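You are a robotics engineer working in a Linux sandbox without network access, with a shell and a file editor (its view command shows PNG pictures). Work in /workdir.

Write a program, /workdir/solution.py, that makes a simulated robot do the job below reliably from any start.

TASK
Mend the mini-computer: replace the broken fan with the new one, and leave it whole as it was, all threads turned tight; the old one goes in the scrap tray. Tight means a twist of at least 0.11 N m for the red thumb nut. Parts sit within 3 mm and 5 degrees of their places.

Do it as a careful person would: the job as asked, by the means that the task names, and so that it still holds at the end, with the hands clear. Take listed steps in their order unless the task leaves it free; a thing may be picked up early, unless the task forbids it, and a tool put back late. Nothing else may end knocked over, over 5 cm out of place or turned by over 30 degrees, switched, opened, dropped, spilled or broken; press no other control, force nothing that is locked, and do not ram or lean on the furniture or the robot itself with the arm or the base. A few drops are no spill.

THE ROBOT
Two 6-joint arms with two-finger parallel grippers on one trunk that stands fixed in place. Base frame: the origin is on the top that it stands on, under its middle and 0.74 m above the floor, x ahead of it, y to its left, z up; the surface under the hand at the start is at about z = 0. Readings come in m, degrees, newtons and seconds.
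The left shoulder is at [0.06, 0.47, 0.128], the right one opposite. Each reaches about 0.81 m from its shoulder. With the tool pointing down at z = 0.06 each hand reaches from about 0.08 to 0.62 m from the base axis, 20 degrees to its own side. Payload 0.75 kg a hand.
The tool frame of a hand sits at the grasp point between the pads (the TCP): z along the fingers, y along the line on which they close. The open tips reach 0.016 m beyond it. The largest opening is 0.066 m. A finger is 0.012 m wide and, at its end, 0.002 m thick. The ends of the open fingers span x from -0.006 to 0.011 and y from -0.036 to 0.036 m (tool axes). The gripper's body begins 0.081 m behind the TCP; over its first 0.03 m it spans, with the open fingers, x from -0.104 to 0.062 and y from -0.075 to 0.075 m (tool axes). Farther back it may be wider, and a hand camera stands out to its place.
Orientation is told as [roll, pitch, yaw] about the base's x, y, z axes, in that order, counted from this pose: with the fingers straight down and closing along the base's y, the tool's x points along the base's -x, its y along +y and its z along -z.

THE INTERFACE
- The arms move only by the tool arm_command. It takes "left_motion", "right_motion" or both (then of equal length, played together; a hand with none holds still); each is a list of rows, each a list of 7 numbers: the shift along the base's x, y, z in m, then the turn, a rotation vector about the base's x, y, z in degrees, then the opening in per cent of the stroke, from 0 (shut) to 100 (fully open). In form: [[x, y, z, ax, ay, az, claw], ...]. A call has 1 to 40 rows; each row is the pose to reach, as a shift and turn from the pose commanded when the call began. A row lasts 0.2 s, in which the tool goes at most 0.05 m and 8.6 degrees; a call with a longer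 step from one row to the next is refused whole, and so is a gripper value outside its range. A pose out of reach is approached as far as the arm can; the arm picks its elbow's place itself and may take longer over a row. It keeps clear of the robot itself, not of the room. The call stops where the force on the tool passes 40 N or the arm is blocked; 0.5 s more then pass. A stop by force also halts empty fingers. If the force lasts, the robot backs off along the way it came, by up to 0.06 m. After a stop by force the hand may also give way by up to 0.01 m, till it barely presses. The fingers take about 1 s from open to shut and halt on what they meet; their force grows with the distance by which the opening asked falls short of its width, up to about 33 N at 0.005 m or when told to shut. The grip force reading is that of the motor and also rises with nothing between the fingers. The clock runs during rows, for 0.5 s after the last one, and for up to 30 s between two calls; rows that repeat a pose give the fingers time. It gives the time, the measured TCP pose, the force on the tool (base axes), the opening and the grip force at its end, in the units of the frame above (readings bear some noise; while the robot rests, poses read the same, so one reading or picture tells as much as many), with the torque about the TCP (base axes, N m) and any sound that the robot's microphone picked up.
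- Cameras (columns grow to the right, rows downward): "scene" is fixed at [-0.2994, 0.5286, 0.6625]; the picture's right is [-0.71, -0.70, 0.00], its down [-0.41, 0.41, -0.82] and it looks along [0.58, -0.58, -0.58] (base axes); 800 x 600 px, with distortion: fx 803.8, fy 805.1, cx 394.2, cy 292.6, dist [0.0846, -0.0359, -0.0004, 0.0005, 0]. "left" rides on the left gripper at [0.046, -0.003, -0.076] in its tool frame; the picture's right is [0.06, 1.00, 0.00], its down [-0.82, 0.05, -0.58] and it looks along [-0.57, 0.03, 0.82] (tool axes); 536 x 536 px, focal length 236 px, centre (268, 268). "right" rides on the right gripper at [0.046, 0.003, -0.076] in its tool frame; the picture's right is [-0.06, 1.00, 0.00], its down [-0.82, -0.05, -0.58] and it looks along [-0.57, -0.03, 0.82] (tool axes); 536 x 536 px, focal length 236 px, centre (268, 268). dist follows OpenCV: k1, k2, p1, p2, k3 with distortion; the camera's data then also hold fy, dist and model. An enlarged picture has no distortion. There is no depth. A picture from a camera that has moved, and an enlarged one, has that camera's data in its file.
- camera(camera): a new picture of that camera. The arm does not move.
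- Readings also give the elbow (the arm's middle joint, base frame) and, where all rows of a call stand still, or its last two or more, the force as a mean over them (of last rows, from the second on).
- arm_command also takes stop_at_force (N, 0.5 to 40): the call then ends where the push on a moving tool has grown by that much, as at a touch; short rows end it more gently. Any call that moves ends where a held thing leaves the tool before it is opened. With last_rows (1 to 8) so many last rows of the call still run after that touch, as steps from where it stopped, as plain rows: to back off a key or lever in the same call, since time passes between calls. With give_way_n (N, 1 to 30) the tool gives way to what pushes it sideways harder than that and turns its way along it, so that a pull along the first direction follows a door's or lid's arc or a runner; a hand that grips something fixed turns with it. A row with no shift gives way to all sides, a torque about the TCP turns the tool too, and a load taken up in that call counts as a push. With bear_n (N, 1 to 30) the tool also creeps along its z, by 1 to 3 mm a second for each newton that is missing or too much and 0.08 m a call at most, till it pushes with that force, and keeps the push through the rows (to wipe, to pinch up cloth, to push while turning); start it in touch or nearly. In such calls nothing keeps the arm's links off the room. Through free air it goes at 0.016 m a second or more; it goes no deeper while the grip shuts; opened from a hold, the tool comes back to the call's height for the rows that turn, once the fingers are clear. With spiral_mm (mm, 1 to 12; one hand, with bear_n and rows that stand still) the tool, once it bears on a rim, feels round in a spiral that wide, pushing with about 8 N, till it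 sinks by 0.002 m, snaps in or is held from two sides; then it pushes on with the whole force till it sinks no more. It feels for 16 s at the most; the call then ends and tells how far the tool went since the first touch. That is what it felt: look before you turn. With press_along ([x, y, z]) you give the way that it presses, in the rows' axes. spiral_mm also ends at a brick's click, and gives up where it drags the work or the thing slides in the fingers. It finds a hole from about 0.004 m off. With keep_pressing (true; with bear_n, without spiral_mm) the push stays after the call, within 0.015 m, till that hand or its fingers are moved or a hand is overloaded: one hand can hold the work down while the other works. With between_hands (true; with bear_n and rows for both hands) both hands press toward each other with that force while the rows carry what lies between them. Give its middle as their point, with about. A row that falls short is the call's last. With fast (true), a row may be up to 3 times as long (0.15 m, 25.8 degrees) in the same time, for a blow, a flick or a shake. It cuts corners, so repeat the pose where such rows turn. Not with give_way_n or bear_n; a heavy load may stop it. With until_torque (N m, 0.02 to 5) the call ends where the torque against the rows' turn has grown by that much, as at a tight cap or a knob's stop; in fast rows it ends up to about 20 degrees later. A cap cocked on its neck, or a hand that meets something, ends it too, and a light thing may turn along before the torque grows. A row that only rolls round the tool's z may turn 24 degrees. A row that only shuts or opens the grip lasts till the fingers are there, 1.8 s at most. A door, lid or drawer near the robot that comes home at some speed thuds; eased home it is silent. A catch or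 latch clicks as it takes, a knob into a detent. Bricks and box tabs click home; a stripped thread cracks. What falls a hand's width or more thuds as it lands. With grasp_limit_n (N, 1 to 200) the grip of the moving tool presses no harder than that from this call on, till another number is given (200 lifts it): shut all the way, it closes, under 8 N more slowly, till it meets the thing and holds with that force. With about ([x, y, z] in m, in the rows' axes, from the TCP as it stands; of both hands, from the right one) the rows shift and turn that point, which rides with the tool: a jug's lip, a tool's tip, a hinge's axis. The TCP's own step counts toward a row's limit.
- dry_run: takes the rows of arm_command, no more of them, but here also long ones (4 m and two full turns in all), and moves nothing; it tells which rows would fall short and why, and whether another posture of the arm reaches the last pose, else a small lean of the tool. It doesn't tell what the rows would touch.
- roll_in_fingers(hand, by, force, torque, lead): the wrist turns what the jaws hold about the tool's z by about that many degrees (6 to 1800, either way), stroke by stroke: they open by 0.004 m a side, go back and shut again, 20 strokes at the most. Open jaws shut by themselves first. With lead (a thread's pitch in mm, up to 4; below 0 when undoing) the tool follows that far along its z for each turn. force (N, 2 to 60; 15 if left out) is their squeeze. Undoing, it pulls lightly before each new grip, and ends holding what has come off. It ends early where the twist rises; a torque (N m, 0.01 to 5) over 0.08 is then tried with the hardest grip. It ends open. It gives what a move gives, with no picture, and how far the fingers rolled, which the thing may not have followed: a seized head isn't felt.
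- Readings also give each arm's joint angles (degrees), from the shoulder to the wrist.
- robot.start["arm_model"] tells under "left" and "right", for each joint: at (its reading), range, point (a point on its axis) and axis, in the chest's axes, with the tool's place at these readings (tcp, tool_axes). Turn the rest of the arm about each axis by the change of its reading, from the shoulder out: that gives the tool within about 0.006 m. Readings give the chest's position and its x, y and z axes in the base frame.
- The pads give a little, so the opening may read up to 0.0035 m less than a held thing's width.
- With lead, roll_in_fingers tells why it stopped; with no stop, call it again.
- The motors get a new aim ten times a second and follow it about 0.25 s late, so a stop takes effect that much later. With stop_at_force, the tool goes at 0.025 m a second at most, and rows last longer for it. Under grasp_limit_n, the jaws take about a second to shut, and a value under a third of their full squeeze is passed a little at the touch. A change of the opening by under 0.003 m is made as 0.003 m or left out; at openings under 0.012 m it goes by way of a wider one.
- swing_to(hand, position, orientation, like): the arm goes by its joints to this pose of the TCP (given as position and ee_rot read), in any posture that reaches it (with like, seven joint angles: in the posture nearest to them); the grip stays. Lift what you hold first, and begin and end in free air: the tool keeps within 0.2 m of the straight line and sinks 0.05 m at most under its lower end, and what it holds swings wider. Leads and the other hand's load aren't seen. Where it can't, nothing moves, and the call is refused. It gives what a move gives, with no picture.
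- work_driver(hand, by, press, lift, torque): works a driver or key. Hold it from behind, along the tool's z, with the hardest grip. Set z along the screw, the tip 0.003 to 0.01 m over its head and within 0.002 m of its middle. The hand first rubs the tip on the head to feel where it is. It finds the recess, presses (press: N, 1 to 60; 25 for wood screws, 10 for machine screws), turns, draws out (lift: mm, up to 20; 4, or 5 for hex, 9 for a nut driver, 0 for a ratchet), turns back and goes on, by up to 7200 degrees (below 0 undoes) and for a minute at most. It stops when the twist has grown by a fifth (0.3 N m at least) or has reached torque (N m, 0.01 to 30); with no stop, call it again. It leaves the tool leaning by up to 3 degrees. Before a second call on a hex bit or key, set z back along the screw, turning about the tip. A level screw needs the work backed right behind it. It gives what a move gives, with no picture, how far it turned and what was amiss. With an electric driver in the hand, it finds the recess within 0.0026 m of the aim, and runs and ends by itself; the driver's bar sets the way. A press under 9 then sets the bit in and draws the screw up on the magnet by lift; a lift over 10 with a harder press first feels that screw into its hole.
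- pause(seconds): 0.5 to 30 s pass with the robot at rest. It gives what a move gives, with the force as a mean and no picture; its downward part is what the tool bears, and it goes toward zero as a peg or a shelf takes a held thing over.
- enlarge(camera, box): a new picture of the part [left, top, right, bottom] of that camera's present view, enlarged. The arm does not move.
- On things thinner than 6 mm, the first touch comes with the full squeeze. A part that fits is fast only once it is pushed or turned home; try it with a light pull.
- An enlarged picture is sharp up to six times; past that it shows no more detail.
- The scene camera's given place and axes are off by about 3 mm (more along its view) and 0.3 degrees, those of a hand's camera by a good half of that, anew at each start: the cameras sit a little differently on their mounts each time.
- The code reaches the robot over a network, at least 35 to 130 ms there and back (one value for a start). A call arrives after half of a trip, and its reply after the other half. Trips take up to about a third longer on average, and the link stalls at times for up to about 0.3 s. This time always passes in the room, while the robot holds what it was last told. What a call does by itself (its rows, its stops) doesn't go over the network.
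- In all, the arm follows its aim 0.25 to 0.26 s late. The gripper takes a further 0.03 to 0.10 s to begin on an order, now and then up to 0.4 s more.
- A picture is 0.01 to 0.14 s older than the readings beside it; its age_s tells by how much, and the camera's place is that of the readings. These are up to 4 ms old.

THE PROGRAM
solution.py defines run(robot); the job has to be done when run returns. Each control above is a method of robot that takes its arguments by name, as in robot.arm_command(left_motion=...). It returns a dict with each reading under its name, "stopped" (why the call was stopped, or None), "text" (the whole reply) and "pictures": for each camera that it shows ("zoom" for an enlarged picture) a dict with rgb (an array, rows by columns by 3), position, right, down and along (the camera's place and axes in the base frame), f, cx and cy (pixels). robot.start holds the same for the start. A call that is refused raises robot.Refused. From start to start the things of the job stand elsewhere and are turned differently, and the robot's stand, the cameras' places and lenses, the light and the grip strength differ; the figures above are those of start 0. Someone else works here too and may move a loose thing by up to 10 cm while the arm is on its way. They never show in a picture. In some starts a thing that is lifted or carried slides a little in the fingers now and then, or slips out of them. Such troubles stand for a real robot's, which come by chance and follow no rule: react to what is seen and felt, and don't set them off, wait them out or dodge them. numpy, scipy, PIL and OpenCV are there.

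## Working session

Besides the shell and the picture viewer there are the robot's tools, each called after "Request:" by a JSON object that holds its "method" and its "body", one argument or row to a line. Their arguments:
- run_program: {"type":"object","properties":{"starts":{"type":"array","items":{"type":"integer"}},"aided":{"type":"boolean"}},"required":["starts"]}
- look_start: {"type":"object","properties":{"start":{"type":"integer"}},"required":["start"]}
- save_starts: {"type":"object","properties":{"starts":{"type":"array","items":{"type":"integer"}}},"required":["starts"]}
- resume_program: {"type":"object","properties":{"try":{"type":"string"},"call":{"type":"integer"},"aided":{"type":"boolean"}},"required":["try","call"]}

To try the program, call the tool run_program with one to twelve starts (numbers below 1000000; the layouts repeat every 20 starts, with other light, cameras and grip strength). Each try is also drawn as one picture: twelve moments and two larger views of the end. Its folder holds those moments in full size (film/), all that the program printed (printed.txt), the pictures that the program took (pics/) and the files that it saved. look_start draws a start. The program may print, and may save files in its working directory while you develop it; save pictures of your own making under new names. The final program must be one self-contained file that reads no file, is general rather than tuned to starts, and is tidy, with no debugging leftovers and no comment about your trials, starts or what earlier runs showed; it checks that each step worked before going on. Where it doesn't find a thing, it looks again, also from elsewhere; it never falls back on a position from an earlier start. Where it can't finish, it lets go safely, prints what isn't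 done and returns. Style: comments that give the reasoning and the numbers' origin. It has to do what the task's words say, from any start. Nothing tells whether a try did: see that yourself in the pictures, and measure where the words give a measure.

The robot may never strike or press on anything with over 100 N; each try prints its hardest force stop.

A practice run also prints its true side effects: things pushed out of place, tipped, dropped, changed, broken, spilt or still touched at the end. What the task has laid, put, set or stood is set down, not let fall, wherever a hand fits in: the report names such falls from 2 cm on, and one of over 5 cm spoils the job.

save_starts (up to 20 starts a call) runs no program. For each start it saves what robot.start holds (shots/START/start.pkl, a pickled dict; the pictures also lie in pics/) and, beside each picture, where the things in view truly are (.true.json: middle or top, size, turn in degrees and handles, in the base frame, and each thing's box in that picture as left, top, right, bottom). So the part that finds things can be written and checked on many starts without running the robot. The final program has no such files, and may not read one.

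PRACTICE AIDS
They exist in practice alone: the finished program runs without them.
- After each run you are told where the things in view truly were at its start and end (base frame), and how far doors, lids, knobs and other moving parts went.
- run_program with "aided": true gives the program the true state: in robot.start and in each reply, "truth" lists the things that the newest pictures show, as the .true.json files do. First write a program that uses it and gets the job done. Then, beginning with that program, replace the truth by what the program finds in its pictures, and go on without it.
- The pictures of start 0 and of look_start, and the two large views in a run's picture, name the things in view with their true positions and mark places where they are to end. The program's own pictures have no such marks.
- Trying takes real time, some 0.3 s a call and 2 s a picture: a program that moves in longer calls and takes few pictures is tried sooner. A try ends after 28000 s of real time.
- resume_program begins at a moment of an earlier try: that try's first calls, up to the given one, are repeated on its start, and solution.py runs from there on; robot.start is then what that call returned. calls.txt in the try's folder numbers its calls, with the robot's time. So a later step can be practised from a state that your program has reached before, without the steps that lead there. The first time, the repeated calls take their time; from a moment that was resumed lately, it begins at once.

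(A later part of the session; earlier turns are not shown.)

Request:
{"method": "run_program", "body": {
  "starts": [300,301,302,303,304,305,306,307,308,309,311,312],
  "aided": true
}}

```text
start 300: the program ran to its end; ended at 1655 s after 1070 calls; force stops 0; side effects: none; picture: runs/029_start300/film.png
truly, at the start (base frame, m): mini-computer middle [0.187, 0.07, 0.027], turned -62.0 degrees; air duct middle [0.187, 0.07, 0.041], turned -62.0 degrees; computer lid middle [0.187, 0.07, 0.051], turned -62.0 degrees; new fan middle [0.384, 0.017, 0.006], turned 65.0 degrees; red thumb nut middle [0.109, 0.094, 0.052], turned -62.0 degrees; red thumb nut middle [0.265, 0.045, 0.052], turned -62.0 degrees; broken fan middle [0.187, 0.07, 0.03], turned -62.0 degrees; scrap tray top [0.27, -0.114, 0.004], turned 88.0 degrees; hard drive middle [0.355, -0.234, 0.058], turned -90.0 degrees; scrap tray middle [0.27, -0.114, 0.013], turned 88.0 degrees; hard drive middle [0.355, -0.278, 0.058], turned -90.0 degrees; server fan middle [0.455, -0.253, 0.048], turned -90.0 degrees; hard drive middle [0.355, -0.322, 0.058], turned -90.0 degrees; controller card middle [0.261, -0.3, 0.037], turned -90.0 degrees; drive holder middle [0.368, -0.3, 0.012], turned -90.0 degrees; repair leaflet middle [0.59, 0.056, 0.133], turned -92.0 degrees
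truly, at the end (base frame, m): mini-computer middle [0.187, 0.073, 0.027], turned -63.0 degrees; air duct middle [0.187, 0.073, 0.041], turned -63.0 degrees; computer lid middle [0.187, 0.073, 0.051], turned -63.0 degrees; new fan middle [0.187, 0.073, 0.03], turned 117.0 degrees; red thumb nut middle [0.109, 0.099, 0.052], turned 108.0 degrees; red thumb nut middle [0.265, 0.047, 0.052], turned 180.0 degrees; broken fan middle [0.271, -0.114, 0.01], turned 178.0 degrees; scrap tray top [0.271, -0.114, 0.004], turned 88.0 degrees; hard drive middle [0.355, -0.366, 0.058], turned -90.0 degrees; hard drive middle [0.355, -0.322, 0.058], turned -90.0 degrees; controller card middle [0.261, -0.3, 0.037], turned -90.0 degrees; hard drive middle [0.355, -0.278, 0.058], turned -90.0 degrees; drive comb middle [0.25, -0.475, 0.008], turned -90.0 degrees; server frame middle [0.38, -0.505, 0.068], turned -90.0 degrees; dust screen middle [0.455, -0.347, 0.056], turned -90.0 degrees; hard drive middle [0.355, -0.234, 0.058], turned -90.0 degrees
While taking off the lid: the lid slipped out of the fingers. n326
NOTED lid c[273. 143.  34.] tilt 22 on None askew True | true [([276, 145, 34], -62.0, 22)] n353
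DROP broken fan at [193.  67.  60.] n445
While scrapping the broken fan: the broken fan slipped out of the fingers. n446
NOTED broken fan c[192.  67.  33.] tilt 2 on case askew False | true [([187, 70, 31], -62.0, 0)] n463
DROP new fan at [187.  70.  65.] n522
While fitting the new fan: the new fan slipped out of the fingers. n523
NOTED new fan c[182.  67.  31.] tilt 0 on case askew False | true [([187, 71, 31], 118.0, 0)] n539
The fan is replaced.
real 3902 s, fits 1995 s

start 301: the program ran to its end; ended at 723 s after 445 calls; force stops 4, the hardest at 40 N; side effects: none; picture: runs/029_start301/film.png
truly, at the start (base frame, m): mini-computer middle [0.319, 0.28, 0.027], turned -56.0 degrees; air duct middle [0.319, 0.28, 0.041], turned -56.0 degrees; computer lid middle [0.319, 0.28, 0.051], turned -56.0 degrees; new fan middle [0.293, 0.008, 0.006], turned -80.0 degrees; red thumb nut middle [0.238, 0.296, 0.052], turned -56.0 degrees; red thumb nut middle [0.399, 0.264, 0.052], turned -56.0 degrees; broken fan middle [0.319, 0.28, 0.03], turned -56.0 degrees; scrap tray top [0.413, 0.046, 0.004], turned -48.0 degrees; server frame middle [0.38, -0.405, 0.068], turned -90.0 degrees; front panel middle [0.412, -0.615, 0.064], turned -90.0 degrees; vented panel middle [0.449, -0.615, 0.064], turned -90.0 degrees; hard drive middle [0.355, -0.266, 0.058], turned -90.0 degrees; panel holder middle [0.468, -0.615, 0.014], turned -90.0 degrees; drive comb middle [0.25, -0.375, 0.008], turned -90.0 degrees; dust screen middle [0.455, -0.247, 0.056], turned -90.0 degrees; hard drive middle [0.355, -0.222, 0.058], turned -90.0 degrees
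truly, at the end (base frame, m): mini-computer middle [0.316, 0.282, 0.027], turned -56.0 degrees; air duct middle [0.316, 0.282, 0.041], turned -56.0 degrees; computer lid middle [0.316, 0.282, 0.051], turned -56.0 degrees; new fan middle [0.293, 0.008, 0.006], turned -80.0 degrees; red thumb nut middle [0.166, 0.272, 0.008], turned -173.0 degrees; red thumb nut middle [0.451, 0.194, 0.007], turned 175.0 degrees; broken fan middle [0.316, 0.282, 0.03], turned -56.0 degrees; scrap tray top [0.381, 0.063, 0.004], turned -36.0 degrees; server frame middle [0.38, -0.405, 0.068], turned -90.0 degrees; drive comb middle [0.25, -0.375, 0.008], turned -90.0 degrees; hard drive middle [0.355, -0.266, 0.058], turned -90.0 degrees; hard drive middle [0.355, -0.222, 0.058], turned -90.0 degrees; front panel middle [0.412, -0.615, 0.064], turned -90.0 degrees; controller card middle [0.261, -0.2, 0.037], turned -90.0 degrees; dust screen middle [0.455, -0.247, 0.056], turned -90.0 degrees; vented panel middle [0.449, -0.615, 0.064], turned -90.0 degrees
DROP thumb nut at [164. 250.  66.] n267
While taking off the second nut: the thumb nut slipped out of the fingers. n268
NOTED thumb nut c[166. 263.   9.] tilt 91 on None askew True | true [([166, 272, 8], -173.0, 90), ([451, 194, 7], 175.0, 0)] n285
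While taking off the second nut: the thumb nut lies where the fingers don't fit. n306
NOTED thumb nut c[167. 274.  13.] tilt 91 on None askew True | true [([166, 272, 8], -173.0, 90), ([451, 194, 7], 175.0, 0)] n330
While taking off the second nut: the thumb nut isn't where it was. n344
While clearing up: the left arm was stopped (stopped in row 4 (left hand): the force on the tool passed its limit at 40 N (the readings are from after the stop); the commanded pose is now the measured one). n364
While clearing up: the left arm was stopped (stopped in row 4 (left hand): the arm was blocked (hand on something outside); the commanded pose is now the measured one). n377
While clearing up: the left arm was stopped (stopped in row 16 (left hand): the force on the tool passed its limit at 40 N (the readings are from after the stop); the commanded pose is now the measured one). n409
While clearing up: the left arm was stopped (stopped in row 2 (left hand): the force on the tool passed its limit at 40 N (the readings are from after the stop); the commanded pose is now the measured one). n412
While clearing up: a pose is out of the left arm's reach. n425
While clearing up: the left arm was stopped (stopped in row 9 (left hand): the arm was blocked; the commanded pose is now the measured one). n426
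While clearing up: the left arm was stopped (stopped in row 7 (left hand): the arm was blocked; the commanded pose is now the measured one). n428
While clearing up: the left arm was stopped (stopped in row 11 (left hand): the arm was blocked; the commanded pose is now the measured one). n439
While clearing up: a pose is out of the left arm's reach. n440
While clearing up: a pose is out of the left arm's reach. n441
While clearing up: a pose is out of the left arm's reach. n442
While clearing up: a pose is out of the left arm's reach. n443
While clearing up: a pose is out of the left arm's reach. n444
Not done: taking off the second nut, taking off the lid, taking off the air duct, scrapping the broken fan, fitting the new fan, fitting the air duct, fitting the lid, tightening the first nut, tightening the second nut.
real 1558 s, fits 708 s

start 302: the program ran to its end; ended at 1715 s after 1133 calls; force stops 0; side effects: none; picture: runs/029_start302/film.png
truly, at the start (base frame, m): mini-computer middle [0.345, 0.019, 0.027], turned -68.0 degrees; air duct middle [0.345, 0.019, 0.041], turned -68.0 degrees; computer lid middle [0.345, 0.019, 0.051], turned -68.0 degrees; new fan middle [0.312, -0.158, 0.006], turned -97.0 degrees; red thumb nut middle [0.27, 0.05, 0.052], turned -68.0 degrees; red thumb nut middle [0.421, -0.013, 0.052], turned -68.0 degrees; broken fan middle [0.345, 0.019, 0.03], turned -68.0 degrees; scrap tray top [0.156, -0.14, 0.004], turned 60.0 degrees; hard drive middle [0.305, -0.334, 0.058], turned -90.0 degrees; server fan middle [0.405, -0.353, 0.048], turned -90.0 degrees; hard drive middle [0.305, -0.378, 0.058], turned -90.0 degrees; repair leaflet middle [0.568, -0.062, 0.133], turned -94.0 degrees; hard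 drive middle [0.305, -0.422, 0.058], turned -90.0 degrees; drive holder middle [0.318, -0.4, 0.012], turned -90.0 degrees; dust screen middle [0.405, -0.447, 0.056], turned -90.0 degrees; scrap tray middle [0.156, -0.14, 0.013], turned 60.0 degrees
truly, at the end (base frame, m): mini-computer middle [0.35, 0.023, 0.027], turned -69.0 degrees; air duct middle [0.35, 0.022, 0.041], turned -69.0 degrees; computer lid middle [0.35, 0.023, 0.051], turned -69.0 degrees; new fan middle [0.35, 0.023, 0.03], turned -159.0 degrees; red thumb nut middle [0.275, 0.057, 0.052], turned 85.0 degrees; red thumb nut middle [0.425, -0.011, 0.052], turned -175.0 degrees; broken fan middle [0.163, -0.122, 0.01], turned 50.0 degrees; scrap tray top [0.156, -0.14, 0.004], turned 60.0 degrees; hard drive middle [0.305, -0.422, 0.058], turned -90.0 degrees; hard drive middle [0.305, -0.466, 0.058], turned -90.0 degrees; hard drive middle [0.305, -0.378, 0.058], turned -90.0 degrees; hard drive middle [0.305, -0.334, 0.058], turned -90.0 degrees; dust screen middle [0.405, -0.447, 0.056], turned -90.0 degrees; controller card middle [0.211, -0.4, 0.037], turned -90.0 degrees; server fan middle [0.405, -0.353, 0.048], turned -90.0 degrees; drive holder middle [0.318, -0.4, 0.012], turned -90.0 degrees
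DROP broken fan at [ 165. -129.   74.] n433
While scrapping the broken fan: the broken fan slipped out of the fingers. n434
NOTED broken fan c[ 167. -128.   12.] tilt 0 on scrap tray askew False | true [([163, -122, 10], 50.0, 0)] n452
DROP new fan at [ 314. -161.   16.] n469
While fitting the new fan: the new fan slipped out of the fingers. n470
NOTED new fan c[ 313. -155.    5.] tilt 1 on None askew False | true [([314, -157, 6], -97.0, 0)] n488
DROP air duct at [196. 113.  93.] n553
While fitting the air duct: the air duct slipped out of the fingers. n554
NOTED air duct c[195. 122.   6.] tilt 0 on None askew True | true [([196, 120, 9], -59.0, 0)] n567
While fitting the air duct: the air duct isn't between the fingers. n589
NOTED air duct c[205. 119.   9.] tilt 1 on None askew False | true [([198, 121, 9], -59.0, 0)] n605
DROP lid at [318. 169.  70.] n663
While fitting the lid: the lid slipped out of the fingers. n664
NOTED lid c[321. 175.   8.] tilt 1 on None askew False | true [([318, 170, 9], -72.0, 0)] n680
The fan is replaced.
real 3832 s, fits 2039 s

start 303: the program ran to its end; ended at 4 s after 3 calls; force stops 0; side effects: none; picture: runs/029_start303/film.png
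truly, at the start (base frame, m): mini-computer middle [0.41, 0.174, 0.027], turned -42.0 degrees; air duct middle [0.41, 0.174, 0.041], turned -42.0 degrees; computer lid middle [0.41, 0.174, 0.051], turned -42.0 degrees; new fan middle [0.249, 0.113, 0.006], turned 17.0 degrees; red thumb nut middle [0.328, 0.169, 0.052], turned -42.0 degrees; red thumb nut middle [0.492, 0.178, 0.052], turned -42.0 degrees; broken fan middle [0.41, 0.174, 0.03], turned -42.0 degrees; scrap tray top [0.339, -0.114, 0.004], turned 31.0 degrees; scrap tray middle [0.339, -0.114, 0.013], turned 31.0 degrees; hard drive middle [0.355, -0.234, 0.058], turned -90.0 degrees; hard drive middle [0.355, -0.278, 0.058], turned -90.0 degrees; server fan middle [0.455, -0.253, 0.048], turned -90.0 degrees; repair leaflet middle [0.633, 0.028, 0.133], turned -90.0 degrees; hard drive middle [0.355, -0.322, 0.058], turned -90.0 degrees; controller card middle [0.261, -0.3, 0.037], turned -90.0 degrees; drive holder middle [0.367, -0.3, 0.012], turned -90.0 degrees
truly, at the end (base frame, m): mini-computer middle [0.41, 0.174, 0.027], turned -42.0 degrees; air duct middle [0.41, 0.174, 0.041], turned -42.0 degrees; computer lid middle [0.41, 0.174, 0.051], turned -42.0 degrees; new fan middle [0.249, 0.113, 0.006], turned 17.0 degrees; red thumb nut middle [0.328, 0.169, 0.052], turned -42.0 degrees; red thumb nut middle [0.492, 0.178, 0.052], turned -42.0 degrees; broken fan middle [0.41, 0.174, 0.03], turned -42.0 degrees; scrap tray top [0.339, -0.114, 0.004], turned 31.0 degrees; scrap tray middle [0.339, -0.114, 0.013], turned 31.0 degrees; hard drive middle [0.355, -0.234, 0.058], turned -90.0 degrees; hard drive middle [0.355, -0.278, 0.058], turned -90.0 degrees; server fan middle [0.455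, -0.253, 0.048], turned -90.0 degrees; repair leaflet middle [0.633, 0.028, 0.133], turned -90.0 degrees; hard drive middle [0.355, -0.322, 0.058], turned -90.0 degrees; controller card middle [0.261, -0.3, 0.037], turned -90.0 degrees; drive holder middle [0.367, -0.3, 0.012], turned -90.0 degrees
While the whole repair: a pose is out of the right arm's reach. n3
While clearing up: a pose is out of the right arm's reach. n3
While clearing up: a pose is out of the right arm's reach. n3
While clearing up: a pose is out of the right arm's reach. n3
While clearing up: a pose is out of the right arm's reach. n3
While clearing up: a pose is out of the right arm's reach. n3
While clearing up: a pose is out of the right arm's reach. n3
While clearing up: a pose is out of the right arm's reach. n3
While clearing up: a pose is out of the right arm's reach. n3
While clearing up: a pose is out of the right arm's reach. n3
While clearing up: a pose is out of the right arm's reach. n3
While clearing up: a pose is out of the right arm's reach. n3
While clearing up: a pose is out of the right arm's reach. n3
While clearing up: a pose is out of the right arm's reach. n3
While clearing up: a pose is out of the right arm's reach. n3
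Not done: the whole repair.
real 71 s, fits 0 s

start 304: the program ran to its end; ended at 1685 s after 1147 calls; force stops 0; side effects: none; picture: runs/029_start304/film.png
truly, at the start (base frame, m): mini-computer middle [0.191, -0.054, 0.027], turned -111.0 degrees; air duct middle [0.191, -0.054, 0.041], turned -111.0 degrees; computer lid middle [0.191, -0.054, 0.051], turned -111.0 degrees; new fan middle [0.296, -0.205, 0.006], turned 66.0 degrees; red thumb nut middle [0.158, 0.021, 0.052], turned -111.0 degrees; red thumb nut middle [0.225, -0.129, 0.052], turned -111.0 degrees; broken fan middle [0.191, -0.054, 0.03], turned -111.0 degrees; scrap tray top [0.38, -0.023, 0.004], turned -35.0 degrees; hard drive middle [0.355, -0.334, 0.058], turned -90.0 degrees; scrap tray middle [0.38, -0.023, 0.013], turned -35.0 degrees; hard drive middle [0.355, -0.378, 0.058], turned -90.0 degrees; server fan middle [0.455, -0.353, 0.048], turned -90.0 degrees; hard drive middle [0.355, -0.422, 0.058], turned -90.0 degrees; controller card middle [0.261, -0.4, 0.037], turned -90.0 degrees; hard drive middle [0.355, -0.466, 0.058], turned -90.0 degrees; repair leaflet middle [0.598, -0.037, 0.133], turned -87.0 degrees
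truly, at the end (base frame, m): mini-computer middle [0.189, -0.053, 0.027], turned -116.0 degrees; air duct middle [0.189, -0.053, 0.041], turned -116.0 degrees; computer lid middle [0.189, -0.053, 0.051], turned -116.0 degrees; new fan middle [0.189, -0.053, 0.03], turned -26.0 degrees; red thumb nut middle [0.162, 0.024, 0.052], turned -70.0 degrees; red thumb nut middle [0.217, -0.13, 0.052], turned 63.0 degrees; broken fan middle [0.354, -0.022, 0.01], turned -119.0 degrees; scrap tray top [0.38, -0.023, 0.004], turned -35.0 degrees; hard drive middle [0.355, -0.422, 0.058], turned -90.0 degrees; hard drive middle [0.355, -0.466, 0.058], turned -90.0 degrees; hard drive middle [0.355, -0.378, 0.058], turned -90.0 degrees; controller card middle [0.261, -0.4, 0.037], turned -90.0 degrees; hard drive middle [0.355, -0.334, 0.058], turned -90.0 degrees; dust screen middle [0.455, -0.447, 0.056], turned -90.0 degrees; drive holder middle [0.368, -0.4, 0.012], turned -90.0 degrees; server fan middle [0.455, -0.353, 0.048], turned -90.0 degrees
DROP broken fan at [353. -22.  56.] n387
While scrapping the broken fan: the broken fan slipped out of the fingers. n388
NOTED broken fan c[360. -20.  11.] tilt 1 on scrap tray askew False | true [([354, -22, 10], -119.0, 0)] n406
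DROP new fan at [188. -52.  64.] n428
While fitting the new fan: the new fan slipped out of the fingers. n429
NOTED new fan c[191. -55.  33.] tilt 5 on None askew True | true [([192, -54, 33], 64.0, 5)] n446
While fitting the new fan: the new fan slipped out of the fingers. n507
NOTED new fan c[153. -38.  28.] tilt 29 on None askew True | true [([155, -38, 28], 67.0, 29)] n525
DROP air duct at [256.  94.  14.] n630
While fitting the air duct: the air duct slipped out of the fingers. n631
NOTED air duct c[256.  94.   6.] tilt 1 on None askew False | true [([257, 95, 9], -113.0, 0)] n647
DROP thumb nut at [ 203. -210.   75.] n923
While tightening the second nut: the thumb nut slipped out of the fingers. n924
NOTED thumb nut c[ 212. -195.   -0.] tilt 1 on None askew False | true [([160, 26, 52], -68.0, 0), ([206, -211, 7], 165.0, 0)] n944
The fan is replaced.
real 3999 s, fits 2335 s

start 305: the program ran to its end; ended at 1429 s after 952 calls; force stops 0; side effects: none; picture: runs/029_start305/film.png
truly, at the start (base frame, m): mini-computer middle [0.245, 0.173, 0.027], turned -89.0 degrees; air duct middle [0.245, 0.173, 0.041], turned -89.0 degrees; computer lid middle [0.245, 0.173, 0.051], turned -89.0 degrees; new fan middle [0.38, 0.227, 0.006], turned -65.0 degrees; red thumb nut middle [0.186, 0.23, 0.052], turned -89.0 degrees; red thumb nut middle [0.304, 0.116, 0.052], turned -89.0 degrees; broken fan middle [0.245, 0.173, 0.03], turned -89.0 degrees; scrap tray top [0.187, -0.014, 0.004], turned 42.0 degrees; server frame middle [0.33, -0.405, 0.068], turned -90.0 degrees; vented panel middle [0.399, -0.615, 0.064], turned -90.0 degrees; front panel middle [0.362, -0.615, 0.064], turned -90.0 degrees; panel holder middle [0.418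, -0.615, 0.014], turned -90.0 degrees; server leaflet middle [0.594, -0.345, 0.133], turned -90.0 degrees; hard drive middle [0.305, -0.266, 0.058], turned -90.0 degrees; dust screen middle [0.405, -0.247, 0.056], turned -90.0 degrees; drive comb middle [0.2, -0.375, 0.008], turned -90.0 degrees
truly, at the end (base frame, m): mini-computer middle [0.243, 0.177, 0.027], turned -90.0 degrees; air duct middle [0.243, 0.177, 0.041], turned -90.0 degrees; computer lid middle [0.243, 0.178, 0.051], turned -90.0 degrees; new fan middle [0.243, 0.177, 0.03], turned 0.0 degrees; red thumb nut middle [0.185, 0.235, 0.052], turned 85.0 degrees; red thumb nut middle [0.301, 0.119, 0.052], turned 106.0 degrees; broken fan middle [0.186, -0.014, 0.01], turned -49.0 degrees; scrap tray top [0.187, -0.014, 0.004], turned 42.0 degrees; server frame middle [0.33, -0.405, 0.068], turned -90.0 degrees; hard drive middle [0.305, -0.266, 0.058], turned -90.0 degrees; drive comb middle [0.2, -0.375, 0.008], turned -90.0 degrees; hard drive middle [0.305, -0.222, 0.058], turned -90.0 degrees; front panel middle [0.362, -0.615, 0.064], turned -90.0 degrees; dust screen middle [0.405, -0.247, 0.056], turned -90.0 degrees; vented panel middle [0.399, -0.615, 0.064], turned -90.0 degrees; hard drive middle [0.305, -0.178, 0.058], turned -90.0 degrees
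DROP thumb nut at [ 99. 229.  74.] n141
While taking off the first nut: the thumb nut slipped out of the fingers. n142
NOTED thumb nut c[ 98. 227.   1.] tilt 2 on None askew False | true [([99, 222, 7], -143.0, 0), ([302, 116, 52], -90.0, 0)] n159
DROP air duct at [244. 180.  48.] n358
While taking off the air duct: the air duct slipped out of the fingers. n359
NOTED air duct c[240. 180.  44.] tilt 5 on None askew True | true [([243, 170, 42], -90.0, 5)] n375
DROP broken fan at [245. 179.  51.] n431
While scrapping the broken fan: the broken fan slipped out of the fingers. n432
NOTED broken fan c[240. 186.  32.] tilt 0 on case askew False | true [([244, 175, 31], -89.0, 0)] n448
DROP new fan at [380. 230.  19.] n492
While fitting the new fan: the new fan slipped out of the fingers. n493
NOTED new fan c[377. 230.   5.] tilt 0 on None askew False | true [([381, 226, 6], -65.0, 0)] n509
The fan is replaced.
real 3262 s, fits 1775 s

start 306: the program ran to its end; ended at 1643 s after 1231 calls; force stops 0; side effects: none; picture: runs/029_start306/film.png
truly, at the start (base frame, m): mini-computer middle [0.33, 0.088, 0.027], turned -100.0 degrees; air duct middle [0.33, 0.088, 0.041], turned -100.0 degrees; computer lid middle [0.33, 0.088, 0.051], turned -100.0 degrees; new fan middle [0.222, -0.07, 0.006], turned 21.0 degrees; red thumb nut middle [0.283, 0.155, 0.052], turned -100.0 degrees; red thumb nut middle [0.376, 0.021, 0.052], turned -100.0 degrees; broken fan middle [0.33, 0.088, 0.03], turned -100.0 degrees; scrap tray top [0.377, -0.108, 0.004], turned -98.0 degrees; scrap tray middle [0.377, -0.108, 0.013], turned -98.0 degrees; hard drive middle [0.355, -0.234, 0.058], turned -90.0 degrees; hard drive middle [0.355, -0.278, 0.058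], turned -90.0 degrees; server fan middle [0.455, -0.253, 0.048], turned -90.0 degrees; controller card middle [0.261, -0.3, 0.037], turned -90.0 degrees; repair leaflet middle [0.624, 0.169, 0.133], turned -94.0 degrees; drive holder middle [0.367, -0.3, 0.012], turned -90.0 degrees; dust screen middle [0.455, -0.347, 0.056], turned -90.0 degrees
truly, at the end (base frame, m): mini-computer middle [0.326, 0.093, 0.027], turned -101.0 degrees; air duct middle [0.326, 0.093, 0.041], turned -101.0 degrees; computer lid middle [0.326, 0.093, 0.051], turned -100.0 degrees; new fan middle [0.326, 0.093, 0.03], turned 79.0 degrees; red thumb nut middle [0.279, 0.161, 0.052], turned -10.0 degrees; red thumb nut middle [0.372, 0.026, 0.052], turned 167.0 degrees; broken fan middle [0.379, -0.108, 0.01], turned 172.0 degrees; scrap tray top [0.377, -0.108, 0.004], turned -98.0 degrees; hard drive middle [0.355, -0.366, 0.058], turned -90.0 degrees; hard drive middle [0.355, -0.322, 0.058], turned -90.0 degrees; controller card middle [0.261, -0.3, 0.037], turned -90.0 degrees; hard drive middle [0.355, -0.278, 0.058], turned -90.0 degrees; drive comb middle [0.25, -0.475, 0.008], turned -90.0 degrees; server frame middle [0.38, -0.505, 0.068], turned -90.0 degrees; dust screen middle [0.455, -0.347, 0.056], turned -90.0 degrees; hard drive middle [0.355, -0.234, 0.058], turned -90.0 degrees
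DROP air duct at [245. 167.  82.] n367
While taking off the air duct: the air duct slipped out of the fingers. n368
NOTED air duct c[237. 155.  27.] tilt 52 on None askew True | true [([245, 157, 27], -105.0, 51)] n381
While taking off the air duct: the air duct isn't between the fingers. n404
NOTED air duct c[246. 143.  29.] tilt 51 on None askew True | true [([245, 155, 27], -105.0, 51)] n421
DROP broken fan at [322.  89.  45.] n484
While scrapping the broken fan: the broken fan slipped out of the fingers. n485
NOTED broken fan c[321.  92.  32.] tilt 1 on case askew False | true [([327, 92, 31], -100.0, 0)] n501
DROP lid at [411. 307.  42.] n691
While fitting the lid: the lid slipped out of the fingers. n692
NOTED lid c[407. 302.   8.] tilt 0 on None askew False | true [([412, 309, 9], -102.0, 0)] n708
While fitting the lid: the lid sits badly in the fingers. n741
The fan is replaced.
real 3543 s, fits 1755 s

start 307: the program ran to its end; ended at 1876 s after 846 calls; force stops 0; side effects: none; picture: runs/029_start307/film.png
truly, at the start (base frame, m): mini-computer middle [0.392, 0.151, 0.027], turned -82.0 degrees; air duct middle [0.392, 0.151, 0.041], turned -82.0 degrees; computer lid middle [0.392, 0.151, 0.051], turned -82.0 degrees; new fan middle [0.22, 0.07, 0.006], turned -144.0 degrees; red thumb nut middle [0.326, 0.2, 0.052], turned -82.0 degrees; red thumb nut middle [0.458, 0.102, 0.052], turned -82.0 degrees; broken fan middle [0.392, 0.151, 0.03], turned -82.0 degrees; scrap tray top [0.286, -0.106, 0.004], turned 31.0 degrees; scrap tray middle [0.286, -0.106, 0.013], turned 31.0 degrees; hard drive middle [0.355, -0.234, 0.058], turned -90.0 degrees; hard drive middle [0.355, -0.278, 0.058], turned -90.0 degrees; server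 fan middle [0.455, -0.253, 0.048], turned -90.0 degrees; controller card middle [0.261, -0.3, 0.037], turned -90.0 degrees; hard drive middle [0.355, -0.322, 0.058], turned -90.0 degrees; drive holder middle [0.368, -0.3, 0.012], turned -90.0 degrees; repair leaflet middle [0.65, 0.02, 0.133], turned -90.0 degrees
truly, at the end (base frame, m): mini-computer middle [0.391, 0.154, 0.027], turned -81.0 degrees; air duct middle [0.426, 0.18, 0.033], turned -69.0 degrees; computer lid middle [0.288, 0.339, 0.009], turned -81.0 degrees; new fan middle [0.391, 0.154, 0.03], turned -171.0 degrees; red thumb nut middle [0.242, 0.183, 0.007], turned -160.0 degrees; red thumb nut middle [0.51, 0.303, 0.007], turned -39.0 degrees; broken fan middle [0.286, -0.105, 0.01], turned -59.0 degrees; scrap tray top [0.286, -0.105, 0.004], turned 31.0 degrees; hard drive middle [0.355, -0.366, 0.058], turned -90.0 degrees; hard drive middle [0.355, -0.322, 0.058], turned -90.0 degrees; controller card middle [0.261, -0.3, 0.037], turned -90.0 degrees; hard drive middle [0.355, -0.278, 0.058], turned -90.0 degrees; drive comb middle [0.25, -0.475, 0.008], turned -90.0 degrees; server frame middle [0.38, -0.505, 0.068], turned -90.0 degrees; dust screen middle [0.455, -0.347, 0.056], turned -90.0 degrees; hard drive middle [0.355, -0.234, 0.058], turned -90.0 degrees
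DROP lid at [403. 215.  73.] n319
While taking off the lid: the lid slipped out of the fingers. n320
NOTED lid c[400. 225.  50.] tilt 9 on None askew True | true [([397, 223, 51], -82.0, 8)] n346
DROP broken fan at [393. 156.  51.] n437
While scrapping the broken fan: the broken fan slipped out of the fingers. n438
NOTED broken fan c[398. 154.  32.] tilt 1 on case askew False | true [([390, 153, 31], -81.0, 0)] n454
DROP new fan at [394. 157.  50.] n545
While fitting the new fan: the new fan slipped out of the fingers. n546
NOTED new fan c[394. 161.  33.] tilt 6 on None askew True | true [([390, 158, 32], -170.0, 5)] n562
DROP air duct at [411. 174.  72.] n661
While fitting the air duct: the air duct slipped out of the fingers. n662
NOTED air duct c[428. 182.  35.] tilt 30 on None askew True | true [([426, 181, 33], -70.0, 29)] n688
While fitting the air duct: the air duct isn't between the fingers. n710
NOTED air duct c[430. 181.  36.] tilt 30 on None askew True | true [([426, 180, 33], -70.0, 29)] n740
While fitting the air duct: the air duct isn't between the fingers. n764
NOTED air duct c[428. 182.  35.] tilt 31 on None askew True | true [([426, 181, 33], -69.0, 29)] n791
While fitting the air duct: the air duct isn't between the fingers. n814
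NOTED air duct c[428. 183.  35.] tilt 31 on None askew True | true [([426, 180, 33], -69.0, 29)] n844
Not done: fitting the air duct, fitting the lid, tightening the first nut, tightening the second nut.
real 4403 s, fits 2575 s

start 308: the program ran to its end; ended at 1915 s after 1224 calls; force stops 0; side effects: none; picture: runs/029_start308/film.png
truly, at the start (base frame, m): mini-computer middle [0.206, 0.099, 0.027], turned -94.0 degrees; air duct middle [0.206, 0.099, 0.041], turned -94.0 degrees; computer lid middle [0.206, 0.099, 0.051], turned -94.0 degrees; new fan middle [0.167, -0.115, 0.006], turned 160.0 degrees; red thumb nut middle [0.152, 0.16, 0.052], turned -94.0 degrees; red thumb nut middle [0.26, 0.037, 0.052], turned -94.0 degrees; broken fan middle [0.206, 0.099, 0.03], turned -94.0 degrees; scrap tray top [0.29, -0.205, 0.004], turned -23.0 degrees; scrap tray middle [0.29, -0.205, 0.013], turned -23.0 degrees; repair leaflet middle [0.568, -0.074, 0.133], turned -83.0 degrees; hard drive middle [0.305, -0.384, 0.058], turned -90.0 degrees; server fan middle [0.405, -0.403, 0.048], turned -90.0 degrees; hard drive middle [0.305, -0.428, 0.058], turned -90.0 degrees; hard drive middle [0.305, -0.472, 0.058], turned -90.0 degrees; drive holder middle [0.318, -0.45, 0.012], turned -90.0 degrees; controller card middle [0.211, -0.45, 0.037], turned -90.0 degrees
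truly, at the end (base frame, m): mini-computer middle [0.2, 0.108, 0.027], turned -92.0 degrees; air duct middle [0.2, 0.108, 0.041], turned -92.0 degrees; computer lid middle [0.2, 0.107, 0.051], turned -92.0 degrees; new fan middle [0.2, 0.108, 0.03], turned 178.0 degrees; red thumb nut middle [0.144, 0.168, 0.052], turned -121.0 degrees; red thumb nut middle [0.255, 0.048, 0.052], turned -5.0 degrees; broken fan middle [0.283, -0.208, 0.01], turned -28.0 degrees; scrap tray top [0.29, -0.205, 0.004], turned -23.0 degrees; hard drive middle [0.305, -0.428, 0.058], turned -90.0 degrees; hard drive middle [0.305, -0.384, 0.058], turned -90.0 degrees; hard drive middle [0.305, -0.472, 0.058], turned -90.0 degrees; hard drive middle [0.305, -0.516, 0.058], turned -90.0 degrees; controller card middle [0.211, -0.45, 0.037], turned -90.0 degrees; server fan middle [0.405, -0.403, 0.048], turned -90.0 degrees; dust screen middle [0.405, -0.497, 0.056], turned -90.0 degrees; drive holder middle [0.318, -0.45, 0.012], turned -90.0 degrees
DROP thumb nut at [149. 166.  71.] n139
While taking off the first nut: the thumb nut slipped out of the fingers. n140
NOTED thumb nut c[146. 165.  57.] tilt 1 on case askew False | true [([152, 164, 57], -72.0, 0), ([257, 38, 52], -95.0, 0)] n157
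While taking off the first nut: the left arm was stopped (stopped in row 7 (left hand): the held thing left the tool; the commanded pose is now the measured one). n180
DROP lid at [207. 102.  64.] n394
While taking off the lid: the lid slipped out of the fingers. n395
NOTED lid c[205. 100.  62.] tilt 7 on None askew True | true [([209, 100, 61], -93.0, 6)] n415
DROP broken fan at [235. -41.  20.] n508
While scrapping the broken fan: the broken fan slipped out of the fingers. n509
NOTED broken fan c[234. -44.   5.] tilt 1 on None askew False | true [([235, -43, 6], -47.0, 0)] n525
DROP broken fan at [ 285. -199.   63.] n548
While scrapping the broken fan: the broken fan slipped out of the fingers. n549
NOTED broken fan c[ 281. -199.    8.] tilt 4 on scrap tray askew False | true [([283, -208, 10], -28.0, 0)] n567
While fitting the new fan: the new fan slipped out of the fingers. n596
While clearing up: the left arm was stopped (stopped in row 1 (left hand): the held thing left the tool; the commanded pose is now the measured one). n597
NOTED new fan c[ 147. -119.    2.] tilt 1 on None askew False | true [([151, -133, 6], 135.0, 0)] n615
While fitting the lid: the lid slipped out of the fingers. n746
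NOTED lid c[293. 239.   8.] tilt 1 on None askew False | true [([293, 240, 9], -94.0, 0)] n763
While fitting the lid: the case isn't where it was. n784
While fitting the lid: the air duct doesn't lie in its place. n809
NOTED air duct c[208.  96.  42.] tilt 0 on case askew False | true [([208, 97, 41], -94.0, 0)] n822
The fan is replaced.
real 4263 s, fits 2365 s

start 309: the program ran to its end; ended at 1461 s after 1037 calls; force stops 0; side effects: none; picture: runs/029_start309/film.png
truly, at the start (base frame, m): mini-computer middle [0.304, 0.112, 0.027], turned -128.0 degrees; air duct middle [0.304, 0.112, 0.041], turned -128.0 degrees; computer lid middle [0.304, 0.112, 0.051], turned -128.0 degrees; new fan middle [0.423, -0.15, 0.006], turned -113.0 degrees; red thumb nut middle [0.293, 0.194, 0.052], turned -128.0 degrees; red thumb nut middle [0.314, 0.031, 0.052], turned -128.0 degrees; broken fan middle [0.304, 0.112, 0.03], turned -128.0 degrees; scrap tray top [0.245, -0.204, 0.004], turned 94.0 degrees; scrap tray middle [0.245, -0.204, 0.013], turned 94.0 degrees; hard drive middle [0.355, -0.334, 0.058], turned -90.0 degrees; repair leaflet middle [0.633, -0.075, 0.133], turned -89.0 degrees; hard drive middle [0.355, -0.378, 0.058], turned -90.0 degrees; server fan middle [0.455, -0.353, 0.048], turned -90.0 degrees; controller card middle [0.261, -0.4, 0.037], turned -90.0 degrees; hard drive middle [0.355, -0.422, 0.058], turned -90.0 degrees; drive holder middle [0.368, -0.4, 0.012], turned -90.0 degrees
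truly, at the end (base frame, m): mini-computer middle [0.299, 0.118, 0.027], turned -127.0 degrees; air duct middle [0.299, 0.117, 0.041], turned -127.0 degrees; computer lid middle [0.299, 0.117, 0.051], turned -127.0 degrees; new fan middle [0.299, 0.118, 0.03], turned -127.0 degrees; red thumb nut middle [0.287, 0.199, 0.052], turned -133.0 degrees; red thumb nut middle [0.311, 0.037, 0.052], turned 128.0 degrees; broken fan middle [0.245, -0.203, 0.01], turned 4.0 degrees; scrap tray top [0.245, -0.203, 0.004], turned 94.0 degrees; hard drive middle [0.355, -0.422, 0.058], turned -90.0 degrees; hard drive middle [0.355, -0.466, 0.058], turned -90.0 degrees; hard drive middle [0.355, -0.378, 0.058], turned -90.0 degrees; controller card middle [0.261, -0.4, 0.037], turned -90.0 degrees; hard drive middle [0.355, -0.334, 0.058], turned -90.0 degrees; dust screen middle [0.455, -0.447, 0.056], turned -90.0 degrees; drive holder middle [0.368, -0.4, 0.012], turned -90.0 degrees; server fan middle [0.455, -0.353, 0.048], turned -90.0 degrees
DROP air duct at [302. 118.  65.] n337
While taking off the air duct: the air duct slipped out of the fingers. n338
NOTED air duct c[299. 122.  41.] tilt 0 on case askew False | true [([300, 114, 41], -128.0, 0)] n354
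DROP broken fan at [225.  38.  69.] n409
While scrapping the broken fan: the broken fan slipped out of the fingers. n410
NOTED broken fan c[226.  42.   5.] tilt 1 on None askew False | true [([224, 33, 6], -157.0, 0)] n426
While scrapping the broken fan: the broken fan slipped out of the fingers. n448
NOTED broken fan c[229.  38.   5.] tilt 1 on None askew False | true [([225, 36, 6], -162.0, 0)] n467
The fan is replaced.
real 3292 s, fits 1651 s

start 311: the program ran to its end; ended at 1942 s after 746 calls; force stops 1, the hardest at 40 N; side effects: none; picture: runs/029_start311/film.png
truly, at the start (base frame, m): mini-computer middle [0.365, 0.049, 0.027], turned -120.0 degrees; air duct middle [0.365, 0.049, 0.041], turned -120.0 degrees; computer lid middle [0.365, 0.049, 0.051], turned -120.0 degrees; new fan middle [0.193, -0.065, 0.006], turned 76.0 degrees; red thumb nut middle [0.344, 0.128, 0.052], turned -120.0 degrees; red thumb nut middle [0.386, -0.031, 0.052], turned -120.0 degrees; broken fan middle [0.365, 0.049, 0.03], turned -120.0 degrees; scrap tray top [0.387, -0.151, 0.004], turned 155.0 degrees; scrap tray middle [0.387, -0.151, 0.013], turned 155.0 degrees; hard drive middle [0.355, -0.284, 0.058], turned -90.0 degrees; hard drive middle [0.355, -0.328, 0.058], turned -90.0 degrees; server fan middle [0.455, -0.303, 0.048], turned -90.0 degrees; repair leaflet middle [0.603, -0.002, 0.133], turned -85.0 degrees; hard drive middle [0.355, -0.372, 0.058], turned -90.0 degrees; controller card middle [0.261, -0.35, 0.037], turned -90.0 degrees; drive holder middle [0.368, -0.35, 0.012], turned -90.0 degrees
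truly, at the end (base frame, m): mini-computer middle [0.363, 0.05, 0.027], turned -120.0 degrees; air duct middle [0.363, 0.05, 0.041], turned -120.0 degrees; computer lid middle [0.363, 0.05, 0.051], turned -120.0 degrees; new fan middle [0.193, -0.065, 0.006], turned 76.0 degrees; red thumb nut middle [0.259, 0.215, 0.007], turned -161.0 degrees; red thumb nut middle [0.266, 0.179, 0.008], turned -71.0 degrees; broken fan middle [0.363, 0.05, 0.03], turned -120.0 degrees; scrap tray top [0.387, -0.151, 0.004], turned 155.0 degrees; hard drive middle [0.355, -0.416, 0.058], turned -90.0 degrees; hard drive middle [0.355, -0.372, 0.058], turned -90.0 degrees; hard drive middle [0.355, -0.328, 0.058], turned -90.0 degrees; controller card middle [0.261, -0.35, 0.037], turned -90.0 degrees; hard drive middle [0.355, -0.284, 0.058], turned -90.0 degrees; dust screen middle [0.455, -0.397, 0.056], turned -90.0 degrees; drive comb middle [0.25, -0.525, 0.008], turned -90.0 degrees; drive holder middle [0.368, -0.35, 0.012], turned -90.0 degrees
89, -13, 53], 160.0, 90)] n370
While taking off the second nut: the thumb nut isn't where it was. n381
NOTED thumb nut c[391. -18.  58.] tilt 91 on None askew True | true [([259, 215, 7], -161.0, 0), ([389, -13, 53], 160.0, 90)] n406
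While taking off the second nut: the thumb nut isn't where it was. n417
NOTED thumb nut c[391. -18.  58.] tilt 86 on None askew True | true [([259, 215, 7], -161.0, 0), ([389, -13, 53], 160.0, 90)] n434
While taking off the second nut: the thumb nut isn't where it was. n445
NOTED thumb nut c[391. -16.  58.] tilt 90 on None askew True | true [([259, 215, 7], -161.0, 0), ([389, -13, 53], 160.0, 90)] n463
While taking off the second nut: the thumb nut isn't where it was. n474
NOTED thumb nut c[388. -18.  57.] tilt 92 on None askew True | true [([259, 215, 7], -161.0, 0), ([389, -13, 53], 160.0, 90)] n490
While taking off the second nut: the left hand can't get at the thumb nut. n504
While taking off the second nut: the right hand can't get at the thumb nut. n521
While taking off the second nut: the thumb nut isn't where it was. n540
NOTED thumb nut c[391. -18.  59.] tilt 90 on None askew True | true [([259, 215, 7], -161.0, 0), ([389, -13, 53], 160.0, 90)] n560
While taking off the second nut: the thumb nut isn't where it was. n574
NOTED thumb nut c[392. -13.  55.] tilt 91 on None askew True | true [([259, 215, 7], -161.0, 0), ([389, -13, 53], 160.0, 90)] n595
While taking off the second nut: the thumb nut isn't where it was. n606
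NOTED thumb nut c[391. -13.  58.] tilt 91 on None askew True | true [([259, 215, 7], -161.0, 0), ([389, -13, 53], 160.0, 90)] n622
While taking off the second nut: the thumb nut isn't where it was. n633
NOTED thumb nut c[389. -17.  59.] tilt 93 on None askew True | true [([259, 215, 7], -161.0, 0), ([389, -13, 53], 160.0, 90)] n650
While taking off the second nut: the left arm was stopped (stopped in row 27 (left hand): the force on the tool passed its limit at 40 N (the readings are from after the stop); the commanded pose is now the measured one). n666
While taking off the second nut: the right hand can't get at the thumb nut. n687
NOTED thumb nut c[267. 176.  10.] tilt 94 on None askew True | true [([259, 215, 7], -161.0, 0), ([266, 179, 8], -71.0, 90)] n744
Not done: taking off the second nut, taking off the lid, taking off the air duct, scrapping the broken fan, fitting the new fan, fitting the air duct, fitting the lid, tightening the first nut, tightening the second nut.
real 4271 s, fits 2592 s

start 312: the program ran to its end; ended at 1509 s after 961 calls; force stops 0; side effects: none; picture: runs/029_start312/film.png
truly, at the start (base frame, m): mini-computer middle [0.322, 0.097, 0.027], turned -102.0 degrees; air duct middle [0.322, 0.097, 0.041], turned -102.0 degrees; computer lid middle [0.322, 0.097, 0.051], turned -102.0 degrees; new fan middle [0.158, 0.002, 0.006], turned 57.0 degrees; red thumb nut middle [0.277, 0.166, 0.052], turned -102.0 degrees; red thumb nut middle [0.367, 0.029, 0.052], turned -102.0 degrees; broken fan middle [0.322, 0.097, 0.03], turned -102.0 degrees; scrap tray top [0.329, -0.126, 0.004], turned -170.0 degrees; scrap tray middle [0.329, -0.126, 0.013], turned -170.0 degrees; hard drive middle [0.305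, -0.234, 0.058], turned -90.0 degrees; server fan middle [0.405, -0.253, 0.048], turned -90.0 degrees; hard drive middle [0.305, -0.278, 0.058], turned -90.0 degrees; repair leaflet middle [0.569, 0.058, 0.133], turned -82.0 degrees; hard drive middle [0.305, -0.322, 0.058], turned -90.0 degrees; drive holder middle [0.318, -0.3, 0.012], turned -90.0 degrees; controller card middle [0.211, -0.3, 0.037], turned -90.0 degrees
truly, at the end (base frame, m): mini-computer middle [0.319, 0.103, 0.027], turned -102.0 degrees; air duct middle [0.319, 0.102, 0.041], turned -102.0 degrees; computer lid middle [0.32, 0.103, 0.051], turned -102.0 degrees; new fan middle [0.319, 0.103, 0.03], turned 78.0 degrees; red thumb nut middle [0.274, 0.172, 0.052], turned -64.0 degrees; red thumb nut middle [0.364, 0.034, 0.052], turned 137.0 degrees; broken fan middle [0.331, -0.112, 0.01], turned -75.0 degrees; scrap tray top [0.329, -0.126, 0.004], turned -170.0 degrees; hard drive middle [0.305, -0.366, 0.058], turned -90.0 degrees; hard drive middle [0.305, -0.322, 0.058], turned -90.0 degrees; dust screen middle [0.405, -0.347, 0.056], turned -90.0 degrees; server frame middle [0.33, -0.505, 0.068], turned -90.0 degrees; hard drive middle [0.305, -0.278, 0.058], turned -90.0 degrees; controller card middle [0.211, -0.3, 0.037], turned -90.0 degrees; drive comb middle [0.2, -0.475, 0.008], turned -90.0 degrees; hard drive middle [0.305, -0.234, 0.058], turned -90.0 degrees
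DROP thumb nut at [181. 130.  31.] n271
While taking off the second nut: the thumb nut slipped out of the fingers. n272
NOTED thumb nut c[178. 138.  -0.] tilt 2 on None askew False | true [([281, 251, 7], 178.0, 0), ([183, 132, 7], 171.0, 0)] n292
DROP lid at [320.  96.  58.] n312
While taking off the lid: the lid slipped out of the fingers. n313
NOTED lid c[317. 101.  51.] tilt 0 on None askew True | true [([320, 100, 51], -102.0, 0)] n329
DROP broken fan at [319.  99.  34.] n419
While scrapping the broken fan: the broken fan slipped out of the fingers. n420
NOTED broken fan c[317. 101.  32.] tilt 1 on case askew False | true [([321, 99, 31], -101.0, 0)] n436
DROP broken fan at [ 330. -119.   55.] n488
While scrapping the broken fan: the broken fan slipped out of the fingers. n489
NOTED broken fan c[ 339. -112.   10.] tilt 1 on scrap tray askew False | true [([331, -112, 10], -75.0, 0)] n509
The fan is replaced.
real 3581 s, fits 1947 s
```

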